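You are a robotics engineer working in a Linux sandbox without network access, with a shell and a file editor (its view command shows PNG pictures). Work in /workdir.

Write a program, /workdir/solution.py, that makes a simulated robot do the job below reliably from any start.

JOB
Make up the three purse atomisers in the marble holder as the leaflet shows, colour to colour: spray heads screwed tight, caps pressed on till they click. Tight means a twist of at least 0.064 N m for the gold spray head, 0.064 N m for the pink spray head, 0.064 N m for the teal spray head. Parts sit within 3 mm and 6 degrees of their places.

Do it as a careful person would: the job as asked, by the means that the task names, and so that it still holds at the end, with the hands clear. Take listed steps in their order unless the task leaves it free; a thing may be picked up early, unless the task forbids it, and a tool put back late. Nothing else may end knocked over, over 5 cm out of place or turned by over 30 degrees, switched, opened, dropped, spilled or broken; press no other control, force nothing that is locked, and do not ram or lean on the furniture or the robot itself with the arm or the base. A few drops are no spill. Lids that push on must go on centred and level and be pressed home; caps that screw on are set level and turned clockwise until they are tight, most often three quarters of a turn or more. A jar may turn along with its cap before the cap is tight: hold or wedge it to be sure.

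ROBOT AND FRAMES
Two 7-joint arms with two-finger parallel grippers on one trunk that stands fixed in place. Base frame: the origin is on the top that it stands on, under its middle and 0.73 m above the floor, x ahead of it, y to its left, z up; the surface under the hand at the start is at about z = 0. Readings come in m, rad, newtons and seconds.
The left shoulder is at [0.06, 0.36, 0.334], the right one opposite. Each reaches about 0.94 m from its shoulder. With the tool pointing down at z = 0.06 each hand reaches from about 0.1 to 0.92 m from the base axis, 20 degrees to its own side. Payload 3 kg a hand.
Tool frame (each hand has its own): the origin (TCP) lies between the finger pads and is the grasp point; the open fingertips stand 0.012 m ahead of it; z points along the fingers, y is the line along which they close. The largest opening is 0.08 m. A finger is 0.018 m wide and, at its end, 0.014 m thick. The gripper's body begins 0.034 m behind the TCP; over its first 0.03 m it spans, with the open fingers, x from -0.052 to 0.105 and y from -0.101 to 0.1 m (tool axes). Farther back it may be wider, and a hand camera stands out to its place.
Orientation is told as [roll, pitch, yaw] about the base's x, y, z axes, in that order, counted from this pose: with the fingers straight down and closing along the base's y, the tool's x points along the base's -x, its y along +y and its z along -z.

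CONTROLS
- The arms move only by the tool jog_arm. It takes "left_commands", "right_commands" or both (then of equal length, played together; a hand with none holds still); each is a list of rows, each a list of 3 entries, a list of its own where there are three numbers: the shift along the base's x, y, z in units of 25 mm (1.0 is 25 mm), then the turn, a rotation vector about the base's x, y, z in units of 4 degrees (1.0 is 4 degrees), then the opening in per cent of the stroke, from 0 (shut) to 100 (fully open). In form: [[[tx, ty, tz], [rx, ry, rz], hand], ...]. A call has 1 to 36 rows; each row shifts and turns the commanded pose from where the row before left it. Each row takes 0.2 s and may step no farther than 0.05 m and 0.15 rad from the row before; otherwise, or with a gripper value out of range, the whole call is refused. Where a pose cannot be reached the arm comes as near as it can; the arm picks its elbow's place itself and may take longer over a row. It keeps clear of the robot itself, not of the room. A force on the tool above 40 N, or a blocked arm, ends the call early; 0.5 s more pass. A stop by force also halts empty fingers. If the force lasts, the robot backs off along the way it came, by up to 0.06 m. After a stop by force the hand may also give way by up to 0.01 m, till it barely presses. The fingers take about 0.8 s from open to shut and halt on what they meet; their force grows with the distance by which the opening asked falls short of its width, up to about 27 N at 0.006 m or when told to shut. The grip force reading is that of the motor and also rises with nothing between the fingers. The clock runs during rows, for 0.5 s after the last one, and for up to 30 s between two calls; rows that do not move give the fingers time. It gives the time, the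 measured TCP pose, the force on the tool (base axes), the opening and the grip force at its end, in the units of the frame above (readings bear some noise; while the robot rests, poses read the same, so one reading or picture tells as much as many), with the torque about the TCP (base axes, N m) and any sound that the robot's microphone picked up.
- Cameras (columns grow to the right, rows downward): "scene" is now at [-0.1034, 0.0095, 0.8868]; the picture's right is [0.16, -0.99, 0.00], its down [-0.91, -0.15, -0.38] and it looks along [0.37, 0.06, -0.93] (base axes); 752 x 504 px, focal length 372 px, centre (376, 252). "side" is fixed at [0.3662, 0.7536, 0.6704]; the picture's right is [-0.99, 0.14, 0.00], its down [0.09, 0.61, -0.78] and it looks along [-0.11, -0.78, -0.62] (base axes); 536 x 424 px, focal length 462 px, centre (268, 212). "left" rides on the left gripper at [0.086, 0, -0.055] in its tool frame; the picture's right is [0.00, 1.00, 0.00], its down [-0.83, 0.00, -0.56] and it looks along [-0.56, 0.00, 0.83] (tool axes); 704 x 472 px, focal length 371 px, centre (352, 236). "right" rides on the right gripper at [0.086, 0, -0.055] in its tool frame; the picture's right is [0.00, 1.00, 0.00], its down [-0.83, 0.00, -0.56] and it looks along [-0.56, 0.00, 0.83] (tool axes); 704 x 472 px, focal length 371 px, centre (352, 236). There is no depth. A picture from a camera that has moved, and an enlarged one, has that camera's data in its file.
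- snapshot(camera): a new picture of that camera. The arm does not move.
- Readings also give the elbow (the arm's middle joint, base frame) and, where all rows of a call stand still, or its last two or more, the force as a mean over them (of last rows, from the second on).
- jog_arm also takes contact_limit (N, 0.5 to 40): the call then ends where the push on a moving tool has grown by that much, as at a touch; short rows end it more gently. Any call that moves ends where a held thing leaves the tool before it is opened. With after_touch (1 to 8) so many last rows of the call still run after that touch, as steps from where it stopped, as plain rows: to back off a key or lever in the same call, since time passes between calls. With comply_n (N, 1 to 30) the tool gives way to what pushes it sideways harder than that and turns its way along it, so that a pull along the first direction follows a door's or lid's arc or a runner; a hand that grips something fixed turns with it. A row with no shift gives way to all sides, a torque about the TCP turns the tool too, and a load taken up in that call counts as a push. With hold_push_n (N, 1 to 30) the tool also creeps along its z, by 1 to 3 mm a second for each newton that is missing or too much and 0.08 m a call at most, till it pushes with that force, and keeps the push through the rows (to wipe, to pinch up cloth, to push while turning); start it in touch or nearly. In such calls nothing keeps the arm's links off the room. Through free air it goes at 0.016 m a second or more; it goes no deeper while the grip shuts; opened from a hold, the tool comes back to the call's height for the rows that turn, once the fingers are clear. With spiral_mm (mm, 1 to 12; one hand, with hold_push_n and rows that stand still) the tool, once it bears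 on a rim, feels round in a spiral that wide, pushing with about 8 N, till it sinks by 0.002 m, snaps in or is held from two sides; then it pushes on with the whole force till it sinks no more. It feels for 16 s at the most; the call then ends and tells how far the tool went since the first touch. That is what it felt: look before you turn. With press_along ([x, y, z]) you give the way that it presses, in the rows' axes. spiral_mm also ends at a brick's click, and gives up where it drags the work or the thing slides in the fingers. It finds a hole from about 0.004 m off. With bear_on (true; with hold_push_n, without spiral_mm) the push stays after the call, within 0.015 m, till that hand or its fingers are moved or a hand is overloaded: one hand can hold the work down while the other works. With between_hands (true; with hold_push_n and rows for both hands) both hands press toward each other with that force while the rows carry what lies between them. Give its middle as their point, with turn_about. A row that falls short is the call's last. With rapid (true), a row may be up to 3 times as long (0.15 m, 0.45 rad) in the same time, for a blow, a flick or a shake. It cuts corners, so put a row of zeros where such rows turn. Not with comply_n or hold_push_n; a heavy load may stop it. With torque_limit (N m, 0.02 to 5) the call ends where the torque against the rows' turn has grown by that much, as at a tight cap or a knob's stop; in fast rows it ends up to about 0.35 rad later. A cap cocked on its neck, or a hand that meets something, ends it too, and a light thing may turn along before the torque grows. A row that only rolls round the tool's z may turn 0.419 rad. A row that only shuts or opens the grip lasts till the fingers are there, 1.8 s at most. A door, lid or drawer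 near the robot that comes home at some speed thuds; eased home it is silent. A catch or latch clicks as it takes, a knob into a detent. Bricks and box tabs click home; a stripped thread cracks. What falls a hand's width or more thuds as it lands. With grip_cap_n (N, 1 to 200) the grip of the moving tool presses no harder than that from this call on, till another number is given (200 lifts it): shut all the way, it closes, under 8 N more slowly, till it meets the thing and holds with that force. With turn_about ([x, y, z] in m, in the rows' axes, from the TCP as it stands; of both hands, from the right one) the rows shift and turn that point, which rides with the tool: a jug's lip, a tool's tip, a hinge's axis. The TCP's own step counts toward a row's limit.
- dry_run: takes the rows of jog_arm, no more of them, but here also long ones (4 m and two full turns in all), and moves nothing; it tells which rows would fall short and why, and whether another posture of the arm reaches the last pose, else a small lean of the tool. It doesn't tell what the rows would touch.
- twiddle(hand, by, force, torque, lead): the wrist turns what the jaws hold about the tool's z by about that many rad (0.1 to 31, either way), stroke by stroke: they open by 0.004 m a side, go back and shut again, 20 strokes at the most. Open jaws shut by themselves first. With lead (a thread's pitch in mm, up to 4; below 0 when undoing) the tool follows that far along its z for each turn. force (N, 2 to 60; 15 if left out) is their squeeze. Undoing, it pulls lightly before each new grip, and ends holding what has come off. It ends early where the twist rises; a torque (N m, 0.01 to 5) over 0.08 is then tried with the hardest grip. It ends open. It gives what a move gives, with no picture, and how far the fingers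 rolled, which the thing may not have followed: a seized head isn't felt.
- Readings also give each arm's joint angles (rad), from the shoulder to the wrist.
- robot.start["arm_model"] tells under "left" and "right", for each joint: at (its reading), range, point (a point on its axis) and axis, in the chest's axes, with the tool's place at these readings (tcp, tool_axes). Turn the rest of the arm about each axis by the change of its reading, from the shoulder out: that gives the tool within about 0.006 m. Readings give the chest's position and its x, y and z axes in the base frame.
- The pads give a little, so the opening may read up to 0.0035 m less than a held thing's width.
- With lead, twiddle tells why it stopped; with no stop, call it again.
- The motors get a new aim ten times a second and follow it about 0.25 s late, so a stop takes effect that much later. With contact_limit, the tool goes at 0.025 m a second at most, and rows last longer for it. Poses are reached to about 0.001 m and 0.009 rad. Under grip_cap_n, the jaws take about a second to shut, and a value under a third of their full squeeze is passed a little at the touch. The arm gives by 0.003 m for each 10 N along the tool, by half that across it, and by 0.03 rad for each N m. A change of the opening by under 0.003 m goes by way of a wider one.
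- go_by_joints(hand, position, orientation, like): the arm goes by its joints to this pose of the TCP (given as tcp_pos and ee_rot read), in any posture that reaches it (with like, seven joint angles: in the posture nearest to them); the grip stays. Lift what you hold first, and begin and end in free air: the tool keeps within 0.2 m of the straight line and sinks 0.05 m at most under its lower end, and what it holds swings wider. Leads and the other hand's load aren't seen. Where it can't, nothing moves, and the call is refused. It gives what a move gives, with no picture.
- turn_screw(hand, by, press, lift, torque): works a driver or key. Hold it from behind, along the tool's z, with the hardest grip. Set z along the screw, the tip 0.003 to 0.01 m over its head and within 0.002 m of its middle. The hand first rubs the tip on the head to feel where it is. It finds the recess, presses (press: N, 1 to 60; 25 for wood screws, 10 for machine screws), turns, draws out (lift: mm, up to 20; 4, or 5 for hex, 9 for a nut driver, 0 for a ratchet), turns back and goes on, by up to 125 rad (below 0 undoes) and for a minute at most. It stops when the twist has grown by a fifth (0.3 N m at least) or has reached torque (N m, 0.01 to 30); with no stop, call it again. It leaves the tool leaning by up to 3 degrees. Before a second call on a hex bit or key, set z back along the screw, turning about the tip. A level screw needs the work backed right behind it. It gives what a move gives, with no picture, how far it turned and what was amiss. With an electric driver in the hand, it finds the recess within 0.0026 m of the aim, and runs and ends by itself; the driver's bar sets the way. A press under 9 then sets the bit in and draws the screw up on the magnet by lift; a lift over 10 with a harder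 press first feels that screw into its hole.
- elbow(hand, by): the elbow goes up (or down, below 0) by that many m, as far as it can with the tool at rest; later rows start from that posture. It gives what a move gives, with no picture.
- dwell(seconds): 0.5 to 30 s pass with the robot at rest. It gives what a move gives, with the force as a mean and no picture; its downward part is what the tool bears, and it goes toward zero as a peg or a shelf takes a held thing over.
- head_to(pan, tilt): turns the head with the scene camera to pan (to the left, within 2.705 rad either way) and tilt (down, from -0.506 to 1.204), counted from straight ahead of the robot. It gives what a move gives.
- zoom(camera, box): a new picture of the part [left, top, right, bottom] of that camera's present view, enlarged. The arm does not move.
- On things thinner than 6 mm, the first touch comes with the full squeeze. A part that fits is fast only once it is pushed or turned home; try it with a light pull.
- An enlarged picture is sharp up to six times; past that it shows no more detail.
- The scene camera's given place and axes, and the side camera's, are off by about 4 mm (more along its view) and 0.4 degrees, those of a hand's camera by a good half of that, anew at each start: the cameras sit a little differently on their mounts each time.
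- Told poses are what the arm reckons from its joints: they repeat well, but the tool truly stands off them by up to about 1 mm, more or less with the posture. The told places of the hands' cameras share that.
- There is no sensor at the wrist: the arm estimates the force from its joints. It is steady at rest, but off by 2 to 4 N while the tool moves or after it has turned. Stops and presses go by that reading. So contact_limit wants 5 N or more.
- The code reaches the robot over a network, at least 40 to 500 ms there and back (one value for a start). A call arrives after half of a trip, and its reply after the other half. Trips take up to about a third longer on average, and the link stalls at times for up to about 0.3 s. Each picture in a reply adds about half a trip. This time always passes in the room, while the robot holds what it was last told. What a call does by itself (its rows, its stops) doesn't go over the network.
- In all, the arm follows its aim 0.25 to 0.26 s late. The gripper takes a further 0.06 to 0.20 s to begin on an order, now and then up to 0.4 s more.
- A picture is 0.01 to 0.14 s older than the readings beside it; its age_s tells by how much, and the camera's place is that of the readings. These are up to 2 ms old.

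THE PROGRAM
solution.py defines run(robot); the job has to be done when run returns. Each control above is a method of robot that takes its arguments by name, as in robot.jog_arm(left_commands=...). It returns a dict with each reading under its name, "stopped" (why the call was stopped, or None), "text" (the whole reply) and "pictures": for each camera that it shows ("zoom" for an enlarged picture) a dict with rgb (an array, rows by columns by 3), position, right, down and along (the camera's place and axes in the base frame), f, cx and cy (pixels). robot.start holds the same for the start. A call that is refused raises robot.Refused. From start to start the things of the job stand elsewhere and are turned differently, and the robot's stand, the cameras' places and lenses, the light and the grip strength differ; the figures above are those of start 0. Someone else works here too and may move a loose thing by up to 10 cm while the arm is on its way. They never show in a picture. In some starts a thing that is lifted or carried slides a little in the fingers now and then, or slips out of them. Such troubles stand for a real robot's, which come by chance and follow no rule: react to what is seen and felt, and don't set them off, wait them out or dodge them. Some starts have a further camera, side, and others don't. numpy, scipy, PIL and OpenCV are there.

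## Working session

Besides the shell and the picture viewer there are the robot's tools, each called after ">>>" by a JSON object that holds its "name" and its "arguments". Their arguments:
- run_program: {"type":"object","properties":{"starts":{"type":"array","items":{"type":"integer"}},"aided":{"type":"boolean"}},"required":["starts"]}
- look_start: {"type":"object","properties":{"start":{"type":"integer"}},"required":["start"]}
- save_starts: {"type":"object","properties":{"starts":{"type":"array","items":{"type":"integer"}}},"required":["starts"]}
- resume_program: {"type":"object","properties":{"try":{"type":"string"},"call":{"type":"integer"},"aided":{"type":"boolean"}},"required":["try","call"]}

Start 0 reads:
time_s: 0.0
left_tcp_pos: [0.467, 0.2457, 0.3485]
left_ee_rot: [0.0, 0.0, 0.0]
left_ft_force: [0.0, 0.0, 0.0]
left_moment: [0.0, 0.0, 0.0]
left_opening: 0.08
left_finger_force: 0.0
left_joint angles: [0.157, -0.394, 0.106, 2.436, 0.045, 1.098, 0.236]
left_elbow: [0.014, 0.3581, 0.6569]
right_tcp_pos: [0.5892, -0.2114, 0.2902]
right_ee_rot: [0.0, 0.0, 0.0]
right_ft_force: [0.0, 0.0, 0.0]
right_moment: [0.0, 0.0, 0.0]
right_opening: 0.08
right_finger_force: 0.0
right_joint angles: [0.185, 0.051, 0.089, 2.121, -0.005, 0.972, 0.278]
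right_elbow: [0.155, -0.335, 0.646]
chest position: [-0.0, 0.0, 0.3338]
chest axes: [[1.0, 0.0, 0.0], [0.0, 1.0, 0.0], [0.0, 0.0, 1.0]]
head pan, tilt: [0.166, 1.185]
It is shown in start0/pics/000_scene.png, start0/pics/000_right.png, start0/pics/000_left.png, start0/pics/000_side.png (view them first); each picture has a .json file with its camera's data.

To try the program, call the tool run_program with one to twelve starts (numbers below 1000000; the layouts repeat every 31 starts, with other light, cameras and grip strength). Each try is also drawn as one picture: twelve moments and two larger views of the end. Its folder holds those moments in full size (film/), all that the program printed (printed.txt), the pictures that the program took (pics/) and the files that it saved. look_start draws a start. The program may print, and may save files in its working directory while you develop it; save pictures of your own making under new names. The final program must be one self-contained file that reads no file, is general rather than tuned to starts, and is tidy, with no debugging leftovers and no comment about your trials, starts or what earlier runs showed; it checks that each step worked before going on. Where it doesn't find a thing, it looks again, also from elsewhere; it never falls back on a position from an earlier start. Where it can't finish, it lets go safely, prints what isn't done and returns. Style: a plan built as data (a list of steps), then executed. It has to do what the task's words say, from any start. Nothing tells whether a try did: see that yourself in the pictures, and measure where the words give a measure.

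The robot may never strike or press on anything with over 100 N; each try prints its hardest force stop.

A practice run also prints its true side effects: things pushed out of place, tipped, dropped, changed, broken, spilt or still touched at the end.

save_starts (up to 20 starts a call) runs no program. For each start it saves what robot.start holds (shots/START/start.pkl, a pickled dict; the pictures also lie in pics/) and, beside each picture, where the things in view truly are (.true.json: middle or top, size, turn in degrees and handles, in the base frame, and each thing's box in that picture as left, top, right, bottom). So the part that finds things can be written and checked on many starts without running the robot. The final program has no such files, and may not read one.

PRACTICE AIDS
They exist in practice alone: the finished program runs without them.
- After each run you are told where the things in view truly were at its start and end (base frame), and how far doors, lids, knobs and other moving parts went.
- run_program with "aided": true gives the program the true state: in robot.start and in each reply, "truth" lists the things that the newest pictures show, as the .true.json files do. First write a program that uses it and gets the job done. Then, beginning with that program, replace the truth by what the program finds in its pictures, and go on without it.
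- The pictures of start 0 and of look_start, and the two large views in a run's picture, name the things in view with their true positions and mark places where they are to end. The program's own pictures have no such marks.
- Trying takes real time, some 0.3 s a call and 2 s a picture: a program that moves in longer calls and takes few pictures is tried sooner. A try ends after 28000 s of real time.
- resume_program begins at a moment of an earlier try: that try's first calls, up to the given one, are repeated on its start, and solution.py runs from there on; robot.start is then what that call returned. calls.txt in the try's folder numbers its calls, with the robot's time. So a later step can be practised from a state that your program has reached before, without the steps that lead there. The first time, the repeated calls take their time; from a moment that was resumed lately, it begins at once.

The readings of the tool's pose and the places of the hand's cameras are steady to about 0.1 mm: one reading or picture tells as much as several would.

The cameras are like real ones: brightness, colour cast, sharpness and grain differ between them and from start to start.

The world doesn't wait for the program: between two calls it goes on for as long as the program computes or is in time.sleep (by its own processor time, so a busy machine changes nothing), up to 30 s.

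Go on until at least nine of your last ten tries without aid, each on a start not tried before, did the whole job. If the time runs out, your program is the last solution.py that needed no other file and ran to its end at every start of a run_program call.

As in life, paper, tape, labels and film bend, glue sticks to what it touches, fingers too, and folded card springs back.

```bash
cd /workdir; ls -laR . | head -50; cat start0/pics/*.json; nproc; free -g; python3 -c "import cv2, scipy, numpy; print(cv2.__version__, scipy.__version__, numpy.__version__)"
```

```text
.:
total 16
drwxr-xr-x  4 agent agent 4096 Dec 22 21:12 .
drwxr-xr-x 22 root  root  4096 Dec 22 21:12 ..
drwxr-xr-x  2 agent agent 4096 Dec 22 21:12 pics
drwxr-xr-x  3 agent agent 4096 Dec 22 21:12 start0

./pics:
total 8
drwxr-xr-x 2 agent agent 4096 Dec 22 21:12 .
drwxr-xr-x 4 agent agent 4096 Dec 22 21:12 ..

./start0:
total 12
drwxr-xr-x 3 agent agent 4096 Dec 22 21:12 .
drwxr-xr-x 4 agent agent 4096 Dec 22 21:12 ..
drwxr-xr-x 2 agent agent 4096 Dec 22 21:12 pics

./start0/pics:
total 1800
drwxr-xr-x 2 agent agent   4096 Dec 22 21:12 .
drwxr-xr-x 3 agent agent   4096 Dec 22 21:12 ..
-rw-r--r-- 1 agent agent    194 Jan  1  1970 000_left.json
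-rw-r--r-- 1 agent agent 393804 Jan  1  1970 000_left.png
-rw-r--r-- 1 agent agent    197 Jan  1  1970 000_right.json
-rw-r--r-- 1 agent agent 469583 Jan  1  1970 000_right.png
-rw-r--r-- 1 agent agent    199 Jan  1  1970 000_scene.json
-rw-r--r-- 1 agent agent 582570 Jan  1  1970 000_scene.png
-rw-r--r-- 1 agent agent    198 Jan  1  1970 000_side.json
-rw-r--r-- 1 agent agent 360483 Jan  1  1970 000_side.png
{"position": [0.3813, 0.247, 0.401], "right": [-0.0002, 1.0, 0.0014], "down": [0.8275, -0.0006, 0.5614], "along": [0.5614, 0.0013, -0.8275], "f": 370.9, "cx": 352.0, "cy": 236.0, "age_s": 0.046}{"position": [0.5035, -0.2124, 0.3444], "right": [-0.0003, 1.0, 0.0021], "down": [0.8274, -0.0009, 0.5615], "along": [0.5615, 0.0019, -0.8274], "f": 370.9, "cx": 352.0, "cy": 236.0, "age_s": 0.039}{"position": [-0.1034, 0.0095, 0.8868], "right": [0.1643, -0.9864, 0.0], "down": [-0.9142, -0.1523, -0.3755], "along": [0.3704, 0.0617, -0.9268], "f": 371.8, "cx": 376.0, "cy": 252.0, "age_s": 0.034}{"position": [0.3662, 0.7536, 0.6704], "right": [-0.9903, 0.1392, 0.0], "down": [0.0863, 0.6143, -0.7844], "along": [-0.1091, -0.7767, -0.6203], "f": 461.6, "cx": 268.0, "cy": 212.0, "age_s": 0.097}2
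               total        used        free      shared  buff/cache   available
Mem:               3           0           3           0           0           3
Swap:              0           0           0
4.12.0 1.16.1 2.3.5
```

View /workdir/start0/pics/000_scene.png

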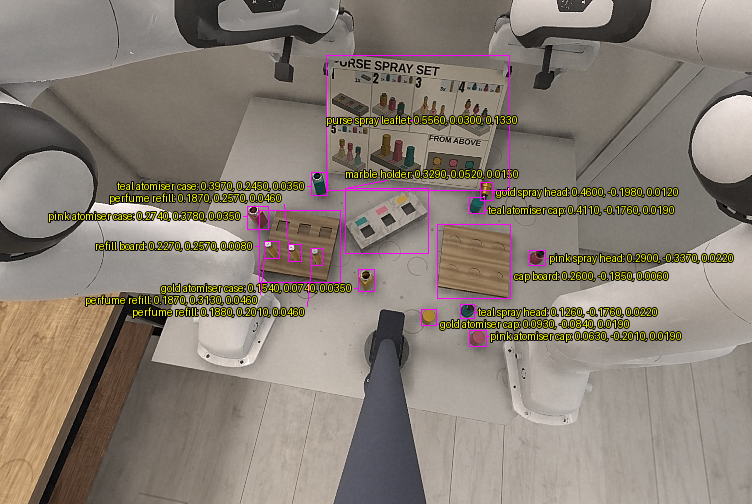

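View /workdir/start0/pics/000_right.png

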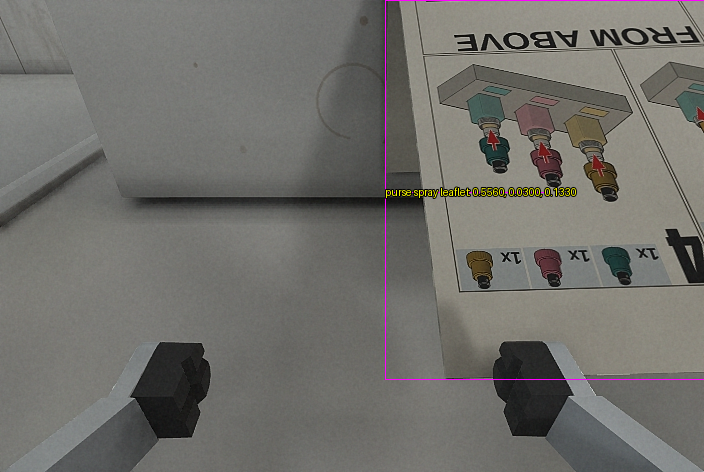

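View /workdir/start0/pics/000_left.png

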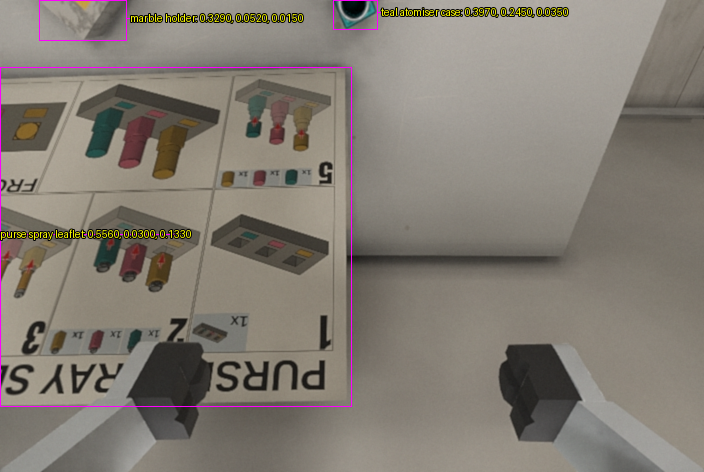

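View /workdir/start0/pics/000_side.png

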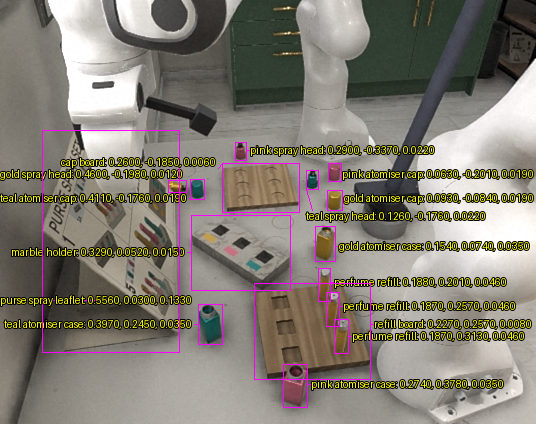

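>>> {"name": "save_starts", "arguments": {"starts": [0,1,2,3,4,5,6,7,8,9,10,11,12,13,14,15,16,17,18,19]}}

```text
shots/0: start.pkl, pics/000_scene.true.json, pics/000_right.true.json, pics/000_left.true.json, pics/000_side.true.json
shots/1: start.pkl, pics/000_scene.true.json, pics/000_right.true.json, pics/000_left.true.json, pics/000_side.true.json
shots/2: start.pkl, pics/000_scene.true.json, pics/000_right.true.json, pics/000_left.true.json, pics/000_side.true.json
shots/3: start.pkl, pics/000_scene.true.json, pics/000_right.true.json, pics/000_left.true.json, pics/000_side.true.json
shots/4: start.pkl, pics/000_scene.true.json, pics/000_right.true.json, pics/000_left.true.json, pics/000_side.true.json
shots/5: start.pkl, pics/000_scene.true.json, pics/000_right.true.json, pics/000_left.true.json, pics/000_side.true.json
shots/6: start.pkl, pics/000_scene.true.json, pics/000_right.true.json, pics/000_left.true.json, pics/000_side.true.json
shots/7: start.pkl, pics/000_scene.true.json, pics/000_right.true.json, pics/000_left.true.json, pics/000_side.true.json
shots/8: start.pkl, pics/000_scene.true.json, pics/000_right.true.json, pics/000_left.true.json, pics/000_side.true.json
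shots/9: start.pkl, pics/000_scene.true.json, pics/000_right.true.json, pics/000_left.true.json, pics/000_side.true.json
shots/10: start.pkl, pics/000_scene.true.json, pics/000_right.true.json, pics/000_left.true.json, pics/000_side.true.json
shots/11: start.pkl, pics/000_scene.true.json, pics/000_right.true.json, pics/000_left.true.json, pics/000_side.true.json
shots/12: start.pkl, pics/000_scene.true.json, pics/000_right.true.json, pics/000_left.true.json, pics/000_side.true.json
shots/13: start.pkl, pics/000_scene.true.json, pics/000_right.true.json, pics/000_left.true.json, pics/000_side.true.json
shots/14: start.pkl, pics/000_scene.true.json, pics/000_right.true.json, pics/000_left.true.json, pics/000_side.true.json
shots/15: start.pkl, pics/000_scene.true.json, pics/000_right.true.json, pics/000_left.true.json, pics/000_side.true.json
shots/16: start.pkl, pics/000_scene.true.json, pics/000_right.true.json, pics/000_left.true.json, pics/000_side.true.json
shots/17: start.pkl, pics/000_scene.true.json, pics/000_right.true.json, pics/000_left.true.json, pics/000_side.true.json
shots/18: start.pkl, pics/000_scene.true.json, pics/000_right.true.json, pics/000_left.true.json, pics/000_side.true.json
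shots/19: start.pkl, pics/000_scene.true.json, pics/000_right.true.json, pics/000_left.true.json, pics/000_side.true.json
```

```bash
cd /workdir; ls shots/0/pics; cat shots/0/pics/000_scene.true.json; echo; python3 -c "
import pickle
d=pickle.load(open('shots/0/start.pkl','rb'))
for k,v in d.items():
    if k=='pictures':
        for c,p in v.items(): print(c,{a:(b if a!='rgb' else b.shape) for a,b in p.items()})
    else: print(k,repr(v))
"
```

```text
000_left.json
000_left.png
000_left.true.json
000_right.json
000_right.png
000_right.true.json
000_scene.json
000_scene.png
000_scene.true.json
000_side.json
000_side.png
000_side.true.json
{"time_s": 0.0, "things": [{"name": "marble holder", "centre": [0.329, 0.052, 0.015], "size": [0.2, 0.084, 0.03], "yaw": 131.0, "tilt": 0, "foot_top_z": [0.0, 0.03], "box": [345, 188, 428, 253]}, {"name": "gold atomiser case", "centre": [0.154, 0.074, 0.035], "size": [0.028, 0.028, 0.07], "yaw": 47.0, "tilt": 0, "foot_top_z": [0.0, 0.07], "box": [358, 269, 374, 291]}, {"name": "perfume refill", "centre": [0.187, 0.313, 0.046], "size": [0.017, 0.017, 0.084], "yaw": -90.0, "tilt": 0, "foot_top_z": [0.004, 0.088], "box": [264, 241, 279, 258]}, {"name": "pink atomiser case", "centre": [0.274, 0.378, 0.035], "size": [0.028, 0.028, 0.07], "yaw": -118.0, "tilt": 0, "foot_top_z": [0.0, 0.07], "box": [247, 206, 268, 229]}, {"name": "perfume refill", "centre": [0.187, 0.257, 0.046], "size": [0.017, 0.017, 0.084], "yaw": -90.0, "tilt": 0, "foot_top_z": [0.004, 0.088], "box": [288, 244, 301, 261]}, {"name": "teal atomiser case", "centre": [0.397, 0.245, 0.035], "size": [0.028, 0.028, 0.07], "yaw": 116.0, "tilt": 0, "foot_top_z": [0.0, 0.07], "box": [311, 172, 327, 195]}, {"name": "perfume refill", "centre": [0.188, 0.201, 0.046], "size": [0.017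, 0.017, 0.084], "yaw": -90.0, "tilt": 0, "foot_top_z": [0.004, 0.088], "box": [311, 248, 322, 265]}, {"name": "gold spray head", "centre": [0.46, -0.198, 0.012], "size": [0.03, 0.03, 0.044], "yaw": 84.0, "tilt": 100, "foot_top_z": [-0.01, 0.035], "box": [480, 182, 492, 200]}, {"name": "gold atomiser cap", "centre": [0.093, -0.084, 0.019], "size": [0.03, 0.03, 0.037], "yaw": 28.0, "tilt": 0, "foot_top_z": [0.0, 0.037], "box": [421, 309, 436, 325]}, {"name": "pink spray head", "centre": [0.29, -0.337, 0.022], "size": [0.03, 0.03, 0.044], "yaw": -28.0, "tilt": 0, "foot_top_z": [0.0, 0.044], "box": [529, 250, 545, 265]}, {"name": "pink atomiser cap", "centre": [0.063, -0.201, 0.019], "size": [0.03, 0.03, 0.037], "yaw": -130.0, "tilt": 0, "foot_top_z": [0.0, 0.037], "box": [469, 330, 486, 346]}, {"name": "teal spray head", "centre": [0.126, -0.176, 0.022], "size": [0.03, 0.03, 0.044], "yaw": 178.0, "tilt": 0, "foot_top_z": [0.0, 0.044], "box": [460, 304, 474, 318]}, {"name": "teal atomiser cap", "centre": [0.411, -0.176, 0.019], "size": [0.03, 0.03, 0.037], "yaw": -177.0, "tilt": 0, "foot_top_z": [0.0, 0.037], "box": [469, 197, 484, 213]}, {"name": "purse spray leaflet", "centre": [0.556, 0.03, 0.133], "size": [0.42, 0.193, 0.265], "yaw": -88.0, "tilt": 0, "foot_top_z": [0.0, 0.265], "box": [326, 55, 509, 190]}, {"name": "refill board", "centre": [0.227, 0.257, 0.008], "size": [0.17, 0.17, 0.016], "yaw": -90.0, "tilt": 0, "foot_top_z": [0.0, 0.016], "box": [259, 210, 340, 282]}, {"name": "cap board", "centre": [0.26, -0.185, 0.006], "size": [0.17, 0.17, 0.012], "yaw": -90.0, "tilt": 0, "foot_top_z": [0.0, 0.012], "box": [437, 224, 510, 298]}]}
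stopped None
text 'time_s: 0.0\nleft_tcp_pos: [0.467, 0.2457, 0.3485]\nleft_ee_rot: [0.0, 0.0, 0.0]\nleft_ft_force: [0.0, 0.0, 0.0]\nleft_moment: [0.0, 0.0, 0.0]\nleft_opening: 0.08\nleft_finger_force: 0.0\nleft_joint angles: [0.157, -0.394, 0.106, 2.436, 0.045, 1.098, 0.236]\nleft_elbow: [0.014, 0.3581, 0.6569]\nright_tcp_pos: [0.5892, -0.2114, 0.2902]\nright_ee_rot: [0.0, 0.0, 0.0]\nright_ft_force: [0.0, 0.0, 0.0]\nright_moment: [0.0, 0.0, 0.0]\nright_opening: 0.08\nright_finger_force: 0.0\nright_joint angles: [0.185, 0.051, 0.089, 2.121, -0.005, 0.972, 0.278]\nright_elbow: [0.155, -0.335, 0.646]\nchest position: [-0.0, 0.0, 0.3338]\nchest axes: [[1.0, 0.0, 0.0], [0.0, 1.0, 0.0], [0.0, 0.0, 1.0]]\nhead pan, tilt: [0.166, 1.185]'
time_s 0.0
left_tcp_pos [0.467, 0.2457, 0.3485]
left_ee_rot [0.0, 0.0, 0.0]
left_ft_force [0.0, 0.0, 0.0]
left_moment [0.0, 0.0, 0.0]
left_opening 0.08
left_finger_force 0.0
left_joint angles [0.157, -0.394, 0.106, 2.436, 0.045, 1.098, 0.236]
left_elbow [0.014, 0.3581, 0.6569]
right_tcp_pos [0.5892, -0.2114, 0.2902]
right_ee_rot [0.0, 0.0, 0.0]
right_ft_force [0.0, 0.0, 0.0]
right_moment [0.0, 0.0, 0.0]
right_opening 0.08
right_finger_force 0.0
right_joint angles [0.185, 0.051, 0.089, 2.121, -0.005, 0.972, 0.278]
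right_elbow [0.155, -0.335, 0.646]
chest position [-0.0, 0.0, 0.3338]
chest axes [[1.0, 0.0, 0.0], [0.0, 1.0, 0.0], [0.0, 0.0, 1.0]]
head pan, tilt [0.166, 1.185]
scene {'position': array([-0.1034,  0.0095,  0.8868]), 'right': array([ 0.1643, -0.9864,  0.    ]), 'down': array([-0.9142, -0.1523, -0.3755]), 'along': array([ 0.3704,  0.0617, -0.9268]), 'f': 371.8, 'cx': 376.0, 'cy': 252.0, 'age_s': 0.034, 'rgb': (504, 752, 3)}
right {'position': array([ 0.5035, -0.2124,  0.3444]), 'right': array([-3.0e-04,  1.0e+00,  2.1e-03]), 'down': array([ 0.8274, -0.0009,  0.5615]), 'along': array([ 0.5615,  0.0019, -0.8274]), 'f': 370.9, 'cx': 352.0, 'cy': 236.0, 'age_s': 0.039, 'rgb': (472, 704, 3)}
left {'position': array([0.3813, 0.247 , 0.401 ]), 'right': array([-2.0e-04,  1.0e+00,  1.4e-03]), 'down': array([ 8.275e-01, -6.000e-04,  5.614e-01]), 'along': array([ 0.5614,  0.0013, -0.8275]), 'f': 370.9, 'cx': 352.0, 'cy': 236.0, 'age_s': 0.046, 'rgb': (472, 704, 3)}
side {'position': array([0.3662, 0.7536, 0.6704]), 'right': array([-0.9903,  0.1392,  0.    ]), 'down': array([ 0.0863,  0.6143, -0.7844]), 'along': array([-0.1091, -0.7767, -0.6203]), 'f': 461.6, 'cx': 268.0, 'cy': 212.0, 'age_s': 0.097, 'rgb': (424, 536, 3)}
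arm_model {'left': {'at': [0.1576, -0.39375, 0.10681, 2.43648, 0.04625, 1.09799, 0.2351], 'range': [[-2.86234, 2.86234], [-1.72788, 1.72788], [-2.86234, 2.86234], [0.10472, 3.03687], [-2.86234, 2.86234], [-0.57596, 3.12414], [-3.64774, 2.07694]], 'point': [[0.06, 0.36, 0.0], [0.06, 0.36, 0.0], [-0.0598, 0.379, 0.2918], [0.0137, 0.3585, 0.3233], [0.3817, 0.2663, 0.2216], [0.3817, 0.2663, 0.2216], [0.4672, 0.2458, 0.1145]], 'axis': [[0.0, 0.0, -1.0], [0.1569, 0.9876, 0.0], [0.379, -0.0602, -0.9234], [0.2532, 0.9665, 0.0409], [-0.8655, 0.2074, 0.4559], [0.233, 0.9725, -0.0002], [0.0007, 0.0, 1.0]], 'slides': [False, False, False, False, False, False, False], 'tcp': [0.4671, 0.2458, 0.0145], 'tool_axes': [[-1.0, 0.0, 0.0007], [0.0, 1.0, 0.0], [-0.0007, 0.0, -1.0]]}, 'right': {'at': [0.1857, 0.04974, 0.08884, 2.1204, -0.00454, 0.9718, 0.27681], 'range': [[-2.86234, 2.86234], [-1.72788, 1.72788], [-2.86234, 2.86234], [0.10472, 3.03687], [-2.86234, 2.86234], [-0.57596, 3.12414], [-3.64774, 2.07694]], 'point': [[0.06, -0.36, 0.0], [0.06, -0.36, 0.0], [0.0755, -0.3571, 0.3156], [0.1548, -0.3347, 0.3116], [0.5046, -0.2356, 0.1631], [0.5046, -0.2356, 0.1631], [0.5892, -0.2114, 0.0561]], 'axis': [[0.0, 0.0, 1.0], [-0.1847, 0.9828, 0.0], [0.0489, 0.0092, 0.9988], [-0.271, 0.9626, 0.0044], [0.7942, 0.2262, -0.5639], [-0.2734, 0.9619, 0.0007], [-0.0003, 0.0007, -1.0]], 'slides': [False, False, False, False, False, False, False], 'tcp': [0.5892, -0.2114, -0.0439], 'tool_axes': [[-1.0, -0.0001, 0.0003], [-0.0001, 1.0, 0.0007], [-0.0003, 0.0007, -1.0]]}}
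```

```bash
cd /workdir; mkdir -p tmp; cat > tmp/mont.py <<'E'
import sys,cv2,numpy as np
def mont(files,out,cols,scale=1.0,crop=None):
    ims=[]
    for f in files:
        im=cv2.imread(f) if isinstance(f,str) else f
        if crop: im=im[crop[1]:crop[3],crop[0]:crop[2]]
        im=cv2.resize(im,None,fx=scale,fy=scale,interpolation=cv2.INTER_AREA if scale<1 else cv2.INTER_CUBIC)
        if isinstance(f,str): cv2.putText(im,f[-28:],(2,12),0,0.4,(0,255,255),1)
        ims.append(im)
    h=max(i.shape[0] for i in ims);w=max(i.shape[1] for i in ims)
    rows=(len(ims)+cols-1)//cols
    M=np.zeros((rows*h,cols*w,3),np.uint8)
    for k,i in enumerate(ims): M[k//cols*h:k//cols*h+i.shape[0],k%cols*w:k%cols*w+i.shape[1]]=i
    cv2.imwrite(out,M)
if __name__=='__main__':
    mont(sys.argv[4:],sys.argv[1],int(sys.argv[2]),float(sys.argv[3]))
E
python3 -c "
import sys; sys.path.insert(0,'tmp')
from mont import mont
mont([f'shots/{i}/pics/000_scene.png' for i in range(1,13)],'tmp/a.png',3,1.0,(120,30,640,400))
"
python3 - <<'E'
import json,pickle
for s in range(20):
    t=json.load(open(f'/workdir/shots/{s}/pics/000_scene.true.json'))['things']
    d=pickle.load(open(f'/workdir/shots/{s}/start.pkl','rb'))
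    print(s,len(t),d['left_tcp_pos'],d['right_tcp_pos'],d['pictures']['scene']['position'],d['head pan, tilt'],d['pictures']['scene']['f'],d['pictures']['left']['f'],d['chest position'])
    print('   ',' | '.join(f"{''.join(w[0] for w in x['name'].split())}{x['name'][-1]} {x['centre'][0]:.2f},{x['centre'][1]:.2f},{x['centre'][2]:.3f}"+(f" T{x['tilt']}" if x['tilt'] else '')+(f" y{x['yaw']:.0f}" if 'holder' in x['name'] or 'board' in x['name'] else '') for x in t))
E
```

```text
0 16 [0.467, 0.2457, 0.3485] [0.5892, -0.2114, 0.2902] [-0.1034  0.0095  0.8868] [0.166, 1.185] 371.8 370.9 [-0.0, 0.0, 0.3338]
    mhr 0.33,0.05,0.015 y131 | gace 0.15,0.07,0.035 | prl 0.19,0.31,0.046 | pace 0.27,0.38,0.035 | prl 0.19,0.26,0.046 | tace 0.40,0.24,0.035 | prl 0.19,0.20,0.046 | gshd 0.46,-0.20,0.012 T100 | gacp 0.09,-0.08,0.019 | pshd 0.29,-0.34,0.022 | pacp 0.06,-0.20,0.019 | tshd 0.13,-0.18,0.022 | tacp 0.41,-0.18,0.019 | pslt 0.56,0.03,0.133 | rbd 0.23,0.26,0.008 y-90 | cbd 0.26,-0.18,0.006 y-90
1 16 [0.4717, 0.3372, 0.2842] [0.4843, -0.0162, 0.3329] [-0.1034  0.0059  0.8864] [0.105, 1.192] 304.8 370.9 [0.0001, 0.0001, 0.334]
    mhr 0.26,0.02,0.015 y-90 | gace 0.35,0.11,0.035 | prl 0.22,0.32,0.046 | pace 0.15,0.24,0.035 | prl 0.22,0.27,0.046 | tace 0.39,0.31,0.035 | prl 0.22,0.21,0.046 | gshd 0.36,0.03,0.022 | gacp 0.05,-0.21,0.019 | pshd 0.10,-0.16,0.022 | pacp 0.21,-0.31,0.015 T90 | tshd 0.39,-0.22,0.022 | tacp 0.12,0.01,0.019 | pslt 0.55,0.11,0.133 | rbd 0.26,0.27,0.008 y-90 | cbd 0.26,-0.18,0.006 y-90
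2 16 [0.598, 0.2508, 0.2856] [0.5018, -0.3, 0.339] [-0.0985 -0.0019  0.8902] [-0.031, 1.131] 357.5 370.9 [-0.0001, -0.0002, 0.334]
    mhr 0.36,-0.02,0.015 y-1 | gace 0.18,0.30,0.035 | prl 0.24,0.31,0.046 | pace 0.18,0.19,0.035 | prl 0.25,0.25,0.046 | tace 0.44,0.22,0.035 | prl 0.26,0.20,0.046 | gshd 0.20,-0.12,0.022 | gacp 0.20,-0.06,0.019 | pshd 0.30,-0.37,0.022 | pacp 0.45,-0.27,0.019 | tshd 0.37,-0.12,0.022 | tacp 0.43,-0.14,0.019 | pslt 0.61,-0.01,0.133 | cbd 0.31,-0.23,0.006 y-90 | rbd 0.29,0.26,0.008 y-82
3 15 [0.5125, 0.1627, 0.3091] [0.5563, -0.318, 0.3333] [-0.1013  0.0018  0.8878] [0.03, 1.169] 339.1 370.9 [-0.0002, 0.0, 0.334]
    mhr 0.26,0.04,0.015 y-92 | gace 0.14,0.23,0.035 | prl 0.23,0.33,0.046 | pace 0.40,-0.07,0.035 | prl 0.23,0.27,0.046 | tace 0.38,0.15,0.035 | prl 0.23,0.22,0.046 | gshd 0.15,0.01,0.022 | gacp 0.34,0.07,0.019 | pshd 0.12,-0.24,0.022 | pacp 0.26,-0.33,0.019 | tshd 0.40,-0.13,0.022 | tacp 0.13,-0.10,0.019 | pslt 0.55,-0.05,0.133 | rbd 0.27,0.27,0.008 y-90
4 16 [0.5991, 0.3211, 0.3053] [0.5922, -0.2258, 0.2477] [-0.0995  0.0037  0.8893] [0.061, 1.143] 319.2 370.9 [0.0, -0.0, 0.3339]
    mhr 0.29,-0.05,0.015 y23 | gace 0.21,0.10,0.035 | prl 0.27,0.28,0.046 | pace 0.29,0.35,0.035 | prl 0.27,0.23,0.046 | tace 0.18,0.27,0.035 | prl 0.27,0.17,0.046 | gshd 0.20,-0.20,0.022 | gacp 0.46,-0.10,0.019 | pshd 0.42,0.10,0.022 | pacp 0.45,-0.32,0.019 | tshd 0.27,-0.41,0.022 | tacp 0.31,-0.36,0.019 | pslt 0.59,-0.08,0.133 | cbd 0.31,-0.23,0.006 y-90 | rbd 0.31,0.23,0.008 y-93
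5 16 [0.5902, 0.2643, 0.2566] [0.5262, -0.2882, 0.3502] [-0.1004 -0.0056  0.8888] [-0.093, 1.152] 289.7 370.9 [0.0003, 0.0002, 0.3341]
    mhr 0.36,0.02,0.015 y11 | gace 0.23,0.35,0.035 | prl 0.31,0.26,0.046 | pace 0.20,0.22,0.035 | prl 0.30,0.21,0.046 | tace 0.33,0.34,0.035 | prl 0.29,0.15,0.046 | gshd 0.14,-0.27,0.022 | gacp 0.13,0.01,0.019 | pshd 0.38,-0.09,0.022 | pacp 0.17,-0.20,0.019 | tshd 0.22,-0.07,0.022 | tacp 0.43,-0.38,0.019 | pslt 0.60,0.02,0.133 | rbd 0.34,0.20,0.008 y-96 | cbd 0.31,-0.23,0.006 y-90
6 16 [0.4901, 0.1954, 0.3358] [0.5732, -0.3863, 0.3027] [-0.0986 -0.006   0.8903] [-0.099, 1.127] 309.0 370.9 [0.0001, -0.0002, 0.3339]
    mhr 0.34,-0.01,0.015 y-96 | gace 0.43,0.31,0.035 | prl 0.24,0.26,0.046 | pace 0.43,-0.04,0.035 | prl 0.25,0.20,0.046 | tace 0.45,0.18,0.035 | prl 0.25,0.15,0.046 | gshd 0.14,-0.25,0.022 | gacp 0.19,-0.05,0.019 | pshd 0.24,0.08,0.022 | pacp 0.46,-0.26,0.019 | tshd 0.18,-0.15,0.022 | tacp 0.39,-0.40,0.019 | pslt 0.60,-0.06,0.133 | rbd 0.29,0.20,0.008 y-87 | cbd 0.31,-0.23,0.006 y-90
7 15 [0.5552, 0.1737, 0.3372] [0.4622, -0.3722, 0.3306] [-0.0958 -0.0064  0.8928] [-0.101, 1.087] 324.3 370.9 [0.0, -0.0003, 0.3339]
    mhr 0.34,-0.01,0.015 y-75 | gace 0.39,0.28,0.035 | prl 0.21,0.27,0.046 | pace 0.21,0.07,0.035 | prl 0.20,0.22,0.046 | tace 0.15,0.07,0.035 | prl 0.20,0.16,0.046 | gshd 0.27,-0.36,0.022 | gacp 0.37,-0.15,0.019 | pshd 0.10,-0.11,0.022 | pacp 0.16,-0.06,0.019 | tshd 0.41,-0.34,0.022 | tacp 0.38,-0.40,0.019 | pslt 0.53,-0.09,0.133 | cbd 0.26,-0.23,0.006 y-90
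8 16 [0.6708, 0.1632, 0.3428] [0.4829, -0.2436, 0.2931] [-0.0912  0.0028  0.8972] [0.042, 1.021] 287.1 370.9 [-0.0001, -0.0, 0.3342]
    mhr 0.33,0.02,0.015 y11 | gace 0.20,0.22,0.035 | prl 0.34,0.25,0.046 | pace 0.26,0.34,0.035 | prl 0.34,0.19,0.046 | tace 0.38,0.34,0.035 | prl 0.34,0.14,0.046 | gshd 0.33,-0.09,0.022 | gacp 0.20,-0.31,0.019 | pshd 0.44,-0.30,0.022 | pacp 0.45,-0.12,0.019 | tshd 0.19,-0.13,0.022 | tacp 0.35,-0.37,0.019 | pslt 0.60,-0.12,0.133 | cbd 0.31,-0.23,0.006 y-90 | rbd 0.38,0.19,0.008 y-93
9 15 [0.6152, 0.1785, 0.352] [0.466, -0.3015, 0.3233] [-0.0997 -0.0114  0.89  ] [-0.187, 1.133] 361.2 370.9 [0.0, -0.0, 0.3338]
    mhr 0.36,-0.01,0.015 y-94 | gace 0.13,0.00,0.035 | prl 0.24,0.26,0.046 | pace 0.18,-0.11,0.035 | prl 0.25,0.21,0.046 | tace 0.15,0.23,0.035 | prl 0.25,0.15,0.046 | gshd 0.30,-0.41,0.022 | gacp 0.37,-0.35,0.019 | pshd 0.25,0.04,0.022 | pacp 0.27,-0.11,0.019 | tshd 0.23,-0.38,0.022 | tacp 0.52,-0.23,0.015 T90 | pslt 0.56,0.04,0.133 | cbd 0.26,-0.23,0.006 y-90
10 15 [0.6131, 0.3029, 0.329] [0.557, -0.183, 0.2484] [-0.0973  0.0021  0.8911] [0.033, 1.114] 298.5 370.9 [-0.0002, -0.0001, 0.3342]
    mhr 0.27,0.02,0.015 y-176 | gace 0.17,0.23,0.035 | prl 0.27,0.27,0.046 | pace 0.31,0.32,0.035 | prl 0.26,0.21,0.046 | tace 0.43,0.23,0.035 | prl 0.26,0.15,0.046 | gshd 0.50,-0.29,0.022 | gacp 0.45,0.13,0.019 | pshd 0.45,-0.21,0.022 | pacp 0.40,-0.09,0.019 | tshd 0.25,-0.36,0.022 | tacp 0.19,-0.24,0.019 | pslt 0.61,0.05,0.133 | cbd 0.31,-0.23,0.006 y-90
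11 16 [0.5922, 0.1613, 0.3292] [0.5438, -0.3179, 0.276] [-0.0969  0.0029  0.8915] [0.045, 1.108] 359.4 370.9 [-0.0001, -0.0001, 0.334]
    mhr 0.16,0.05,0.015 y-109 | gace 0.40,0.40,0.035 | prl 0.30,0.32,0.046 | pace 0.42,0.07,0.035 | prl 0.30,0.27,0.046 | tace 0.28,0.42,0.035 | prl 0.30,0.21,0.046 | gshd 0.37,-0.04,0.022 | gacp 0.36,0.04,0.019 | pshd 0.18,-0.25,0.022 | pacp 0.18,-0.17,0.019 | tshd 0.38,-0.31,0.022 | tacp 0.44,-0.21,0.015 T90 | pslt 0.60,0.00,0.133 | cbd 0.32,-0.18,0.006 y-86 | rbd 0.34,0.27,0.008 y-88
12 16 [0.4967, 0.4524, 0.3273] [0.5576, -0.0495, 0.3321] [-0.0973  0.0012  0.8912] [0.019, 1.114] 294.0 370.9 [0.0, -0.0001, 0.3341]
    mhr 0.39,0.04,0.015 y-179 | gace 0.44,0.32,0.035 | prl 0.26,0.35,0.046 | pace 0.18,0.05,0.035 | prl 0.25,0.30,0.046 | tace 0.42,0.19,0.035 | prl 0.24,0.24,0.046 | gshd 0.46,-0.15,0.022 | gacp 0.33,-0.34,0.019 | pshd 0.20,0.15,0.022 | pacp 0.45,-0.25,0.019 | tshd 0.25,0.07,0.022 | tacp 0.28,-0.05,0.019 | pslt 0.61,0.04,0.133 | rbd 0.29,0.29,0.008 y-98 | cbd 0.31,-0.18,0.006 y-90
13 16 [0.4978, 0.2824, 0.284] [0.6127, -0.2021, 0.2932] [-0.0989  0.0026  0.8886] [0.042, 1.141] 322.3 370.9 [-0.0001, -0.0, 0.3339]
    mhr 0.31,-0.00,0.015 y-84 | gace 0.21,0.35,0.035 | prl 0.32,0.28,0.046 | pace 0.36,0.33,0.035 | prl 0.31,0.23,0.046 | tace 0.21,0.06,0.035 | prl 0.31,0.17,0.046 | gshd 0.17,-0.14,0.022 | gacp 0.42,0.00,0.019 | pshd 0.41,-0.10,0.022 | pacp 0.44,-0.21,0.019 | tshd 0.27,-0.34,0.022 | tacp 0.19,-0.07,0.019 | rbd 0.35,0.23,0.008 y-92 | pslt 0.60,0.04,0.133 | cbd 0.31,-0.23,0.006 y-90
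14 16 [0.5528, 0.1646, 0.2727] [0.4922, -0.291, 0.3304] [-9.930e-02 -8.000e-04  8.894e-01] [-0.012, 1.141] 304.0 370.9 [0.0, -0.0, 0.3339]
    mhr 0.36,-0.00,0.015 y-85 | gace 0.42,0.34,0.035 | prl 0.25,0.28,0.046 | pace 0.42,0.24,0.035 | prl 0.25,0.22,0.046 | tace 0.17,0.06,0.035 | prl 0.26,0.16,0.046 | gshd 0.16,-0.26,0.022 | gacp 0.45,-0.03,0.019 | pshd 0.19,-0.13,0.022 | pacp 0.31,-0.36,0.019 | tshd 0.18,-0.07,0.022 | tacp 0.39,-0.36,0.019 | pslt 0.60,-0.06,0.133 | cbd 0.33,-0.23,0.006 y-85 | rbd 0.29,0.22,0.008 y-85
15 16 [0.5266, 0.3688, 0.2529] [0.5914, -0.1857, 0.2652] [-0.0993 -0.0061  0.8897] [-0.099, 1.136] 323.3 370.9 [0.0002, 0.0002, 0.3341]
    mhr 0.39,-0.02,0.015 y-77 | gace 0.32,0.37,0.035 | prl 0.27,0.27,0.046 | pace 0.19,0.29,0.035 | prl 0.27,0.21,0.046 | tace 0.43,0.22,0.035 | prl 0.27,0.16,0.046 | gshd 0.38,-0.38,0.022 | gacp 0.22,-0.07,0.019 | pshd 0.24,0.07,0.022 | pacp 0.15,-0.25,0.019 | tshd 0.14,-0.10,0.022 | tacp 0.37,-0.18,0.028 | pslt 0.60,0.08,0.133 | rbd 0.31,0.21,0.008 y-90 | cbd 0.34,-0.24,0.006 y-88
16 15 [0.6147, 0.3003, 0.348] [0.6278, -0.2318, 0.2908] [-0.1011  0.0091  0.8879] [0.154, 1.159] 312.3 370.9 [0.0002, -0.0001, 0.3339]
    mhr 0.36,0.01,0.015 y-173 | gace 0.41,-0.08,0.035 | prl 0.24,0.28,0.046 | pace 0.34,0.34,0.035 | prl 0.26,0.22,0.046 | tace 0.42,0.21,0.035 | prl 0.27,0.17,0.046 | gshd 0.30,-0.10,0.022 | gacp 0.16,-0.01,0.019 | pshd 0.48,-0.27,0.022 | pacp 0.14,-0.09,0.019 | tshd 0.41,-0.14,0.022 | tacp 0.18,-0.25,0.019 | pslt 0.61,0.04,0.133 | cbd 0.28,-0.23,0.006 y-89
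17 16 [0.5128, 0.1885, 0.2863] [0.4602, -0.2933, 0.3448] [-0.0986 -0.0009  0.89  ] [-0.014, 1.133] 329.8 370.9 [0.0001, -0.0, 0.3339]
    mhr 0.24,-0.00,0.015 y133 | gace 0.43,0.12,0.035 | prl 0.27,0.28,0.046 | pace 0.43,0.26,0.035 | prl 0.26,0.23,0.046 | tace 0.17,0.26,0.035 | prl 0.26,0.17,0.046 | gshd 0.40,-0.10,0.022 | gacp 0.28,-0.35,0.019 | pshd 0.33,-0.41,0.022 | pacp 0.39,0.05,0.019 | tshd 0.47,-0.08,0.022 | tacp 0.46,-0.27,0.019 | pslt 0.62,-0.03,0.133 | rbd 0.30,0.22,0.008 y-94 | cbd 0.31,-0.23,0.006 y-90
18 16 [0.569, 0.3865, 0.2895] [0.4846, -0.0335, 0.2747] [-0.0919 -0.0085  0.8969] [-0.126, 1.026] 282.4 370.9 [0.0001, -0.0001, 0.334]
    mhr 0.27,-0.00,0.015 y1 | gace 0.33,0.35,0.035 | prl 0.32,0.30,0.046 | pace 0.19,0.30,0.035 | prl 0.30,0.25,0.046 | tace 0.47,0.30,0.035 | prl 0.28,0.20,0.046 | gshd 0.18,-0.16,0.022 | gacp 0.30,-0.38,0.019 | pshd 0.43,0.04,0.022 | pacp 0.17,-0.26,0.019 | tshd 0.43,-0.04,0.022 | tacp 0.24,-0.11,0.019 | pslt 0.61,-0.04,0.133 | cbd 0.31,-0.23,0.006 y-90 | rbd 0.34,0.23,0.008 y-110
19 16 [0.4869, 0.3618, 0.324] [0.4772, -0.0868, 0.2931] [-0.1047 -0.003   0.8853] [-0.054, 1.213] 303.9 370.9 [-0.0, -0.0001, 0.334]
    mhr 0.32,-0.01,0.015 y-12 | gace 0.38,0.31,0.035 | prl 0.20,0.30,0.046 | pace 0.22,0.39,0.035 | prl 0.20,0.25,0.046 | tace 0.36,0.16,0.035 | prl 0.21,0.19,0.046 | gshd 0.04,-0.15,0.013 T101 | gacp 0.15,-0.12,0.019 | pshd 0.14,0.02,0.022 | pacp 0.14,-0.25,0.019 | tshd 0.10,-0.09,0.022 | tacp 0.21,-0.33,0.019 | pslt 0.56,0.08,0.133 | cbd 0.26,-0.18,0.006 y-90 | rbd 0.24,0.25,0.008 y-87
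```

View /workdir/tmp/a.png

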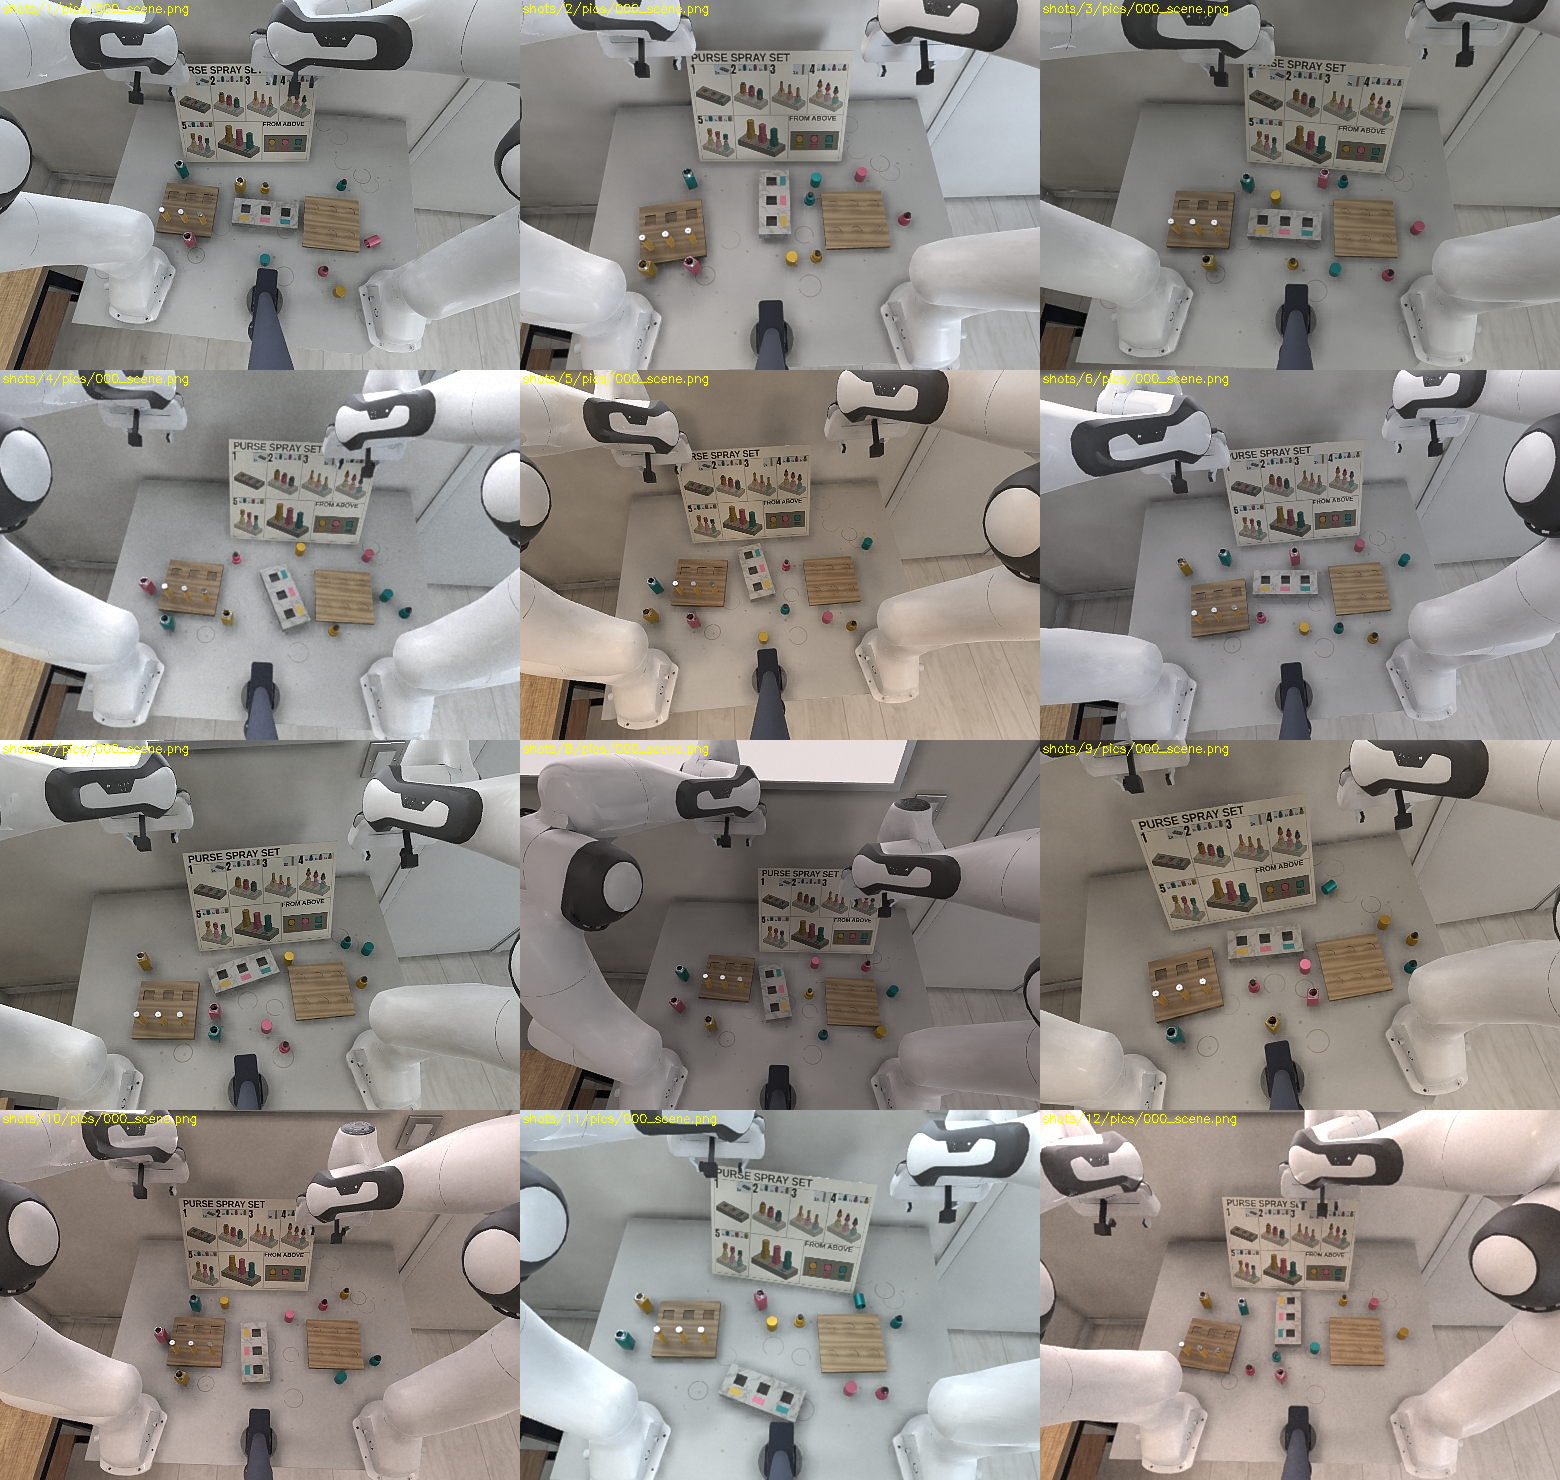

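>>> {"name": "save_starts", "arguments": {"starts": [20,21,22,23,24,25,26,27,28,29,30,31,32,33,40,50,62,63]}}

```text
shots/20: start.pkl, pics/000_scene.true.json, pics/000_right.true.json, pics/000_left.true.json, pics/000_side.true.json
shots/21: start.pkl, pics/000_scene.true.json, pics/000_right.true.json, pics/000_left.true.json, pics/000_side.true.json
shots/22: start.pkl, pics/000_scene.true.json, pics/000_right.true.json, pics/000_left.true.json, pics/000_side.true.json
shots/23: start.pkl, pics/000_scene.true.json, pics/000_right.true.json, pics/000_left.true.json, pics/000_side.true.json
shots/24: start.pkl, pics/000_scene.true.json, pics/000_right.true.json, pics/000_left.true.json, pics/000_side.true.json
shots/25: start.pkl, pics/000_scene.true.json, pics/000_right.true.json, pics/000_left.true.json, pics/000_side.true.json
shots/26: start.pkl, pics/000_scene.true.json, pics/000_right.true.json, pics/000_left.true.json, pics/000_side.true.json
shots/27: start.pkl, pics/000_scene.true.json, pics/000_right.true.json, pics/000_left.true.json, pics/000_side.true.json
shots/28: start.pkl, pics/000_scene.true.json, pics/000_right.true.json, pics/000_left.true.json, pics/000_side.true.json
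shots/29: start.pkl, pics/000_scene.true.json, pics/000_right.true.json, pics/000_left.true.json, pics/000_side.true.json
shots/30: start.pkl, pics/000_scene.true.json, pics/000_right.true.json, pics/000_left.true.json, pics/000_side.true.json
shots/31: start.pkl, pics/000_scene.true.json, pics/000_right.true.json, pics/000_left.true.json, pics/000_side.true.json
shots/32: start.pkl, pics/000_scene.true.json, pics/000_right.true.json, pics/000_left.true.json, pics/000_side.true.json
shots/33: start.pkl, pics/000_scene.true.json, pics/000_right.true.json, pics/000_left.true.json, pics/000_side.true.json
shots/40: start.pkl, pics/000_scene.true.json, pics/000_right.true.json, pics/000_left.true.json, pics/000_side.true.json
shots/50: start.pkl, pics/000_scene.true.json, pics/000_right.true.json, pics/000_left.true.json, pics/000_side.true.json
shots/62: start.pkl, pics/000_scene.true.json, pics/000_right.true.json, pics/000_left.true.json, pics/000_side.true.json
shots/63: start.pkl, pics/000_scene.true.json, pics/000_right.true.json, pics/000_left.true.json, pics/000_side.true.json
```

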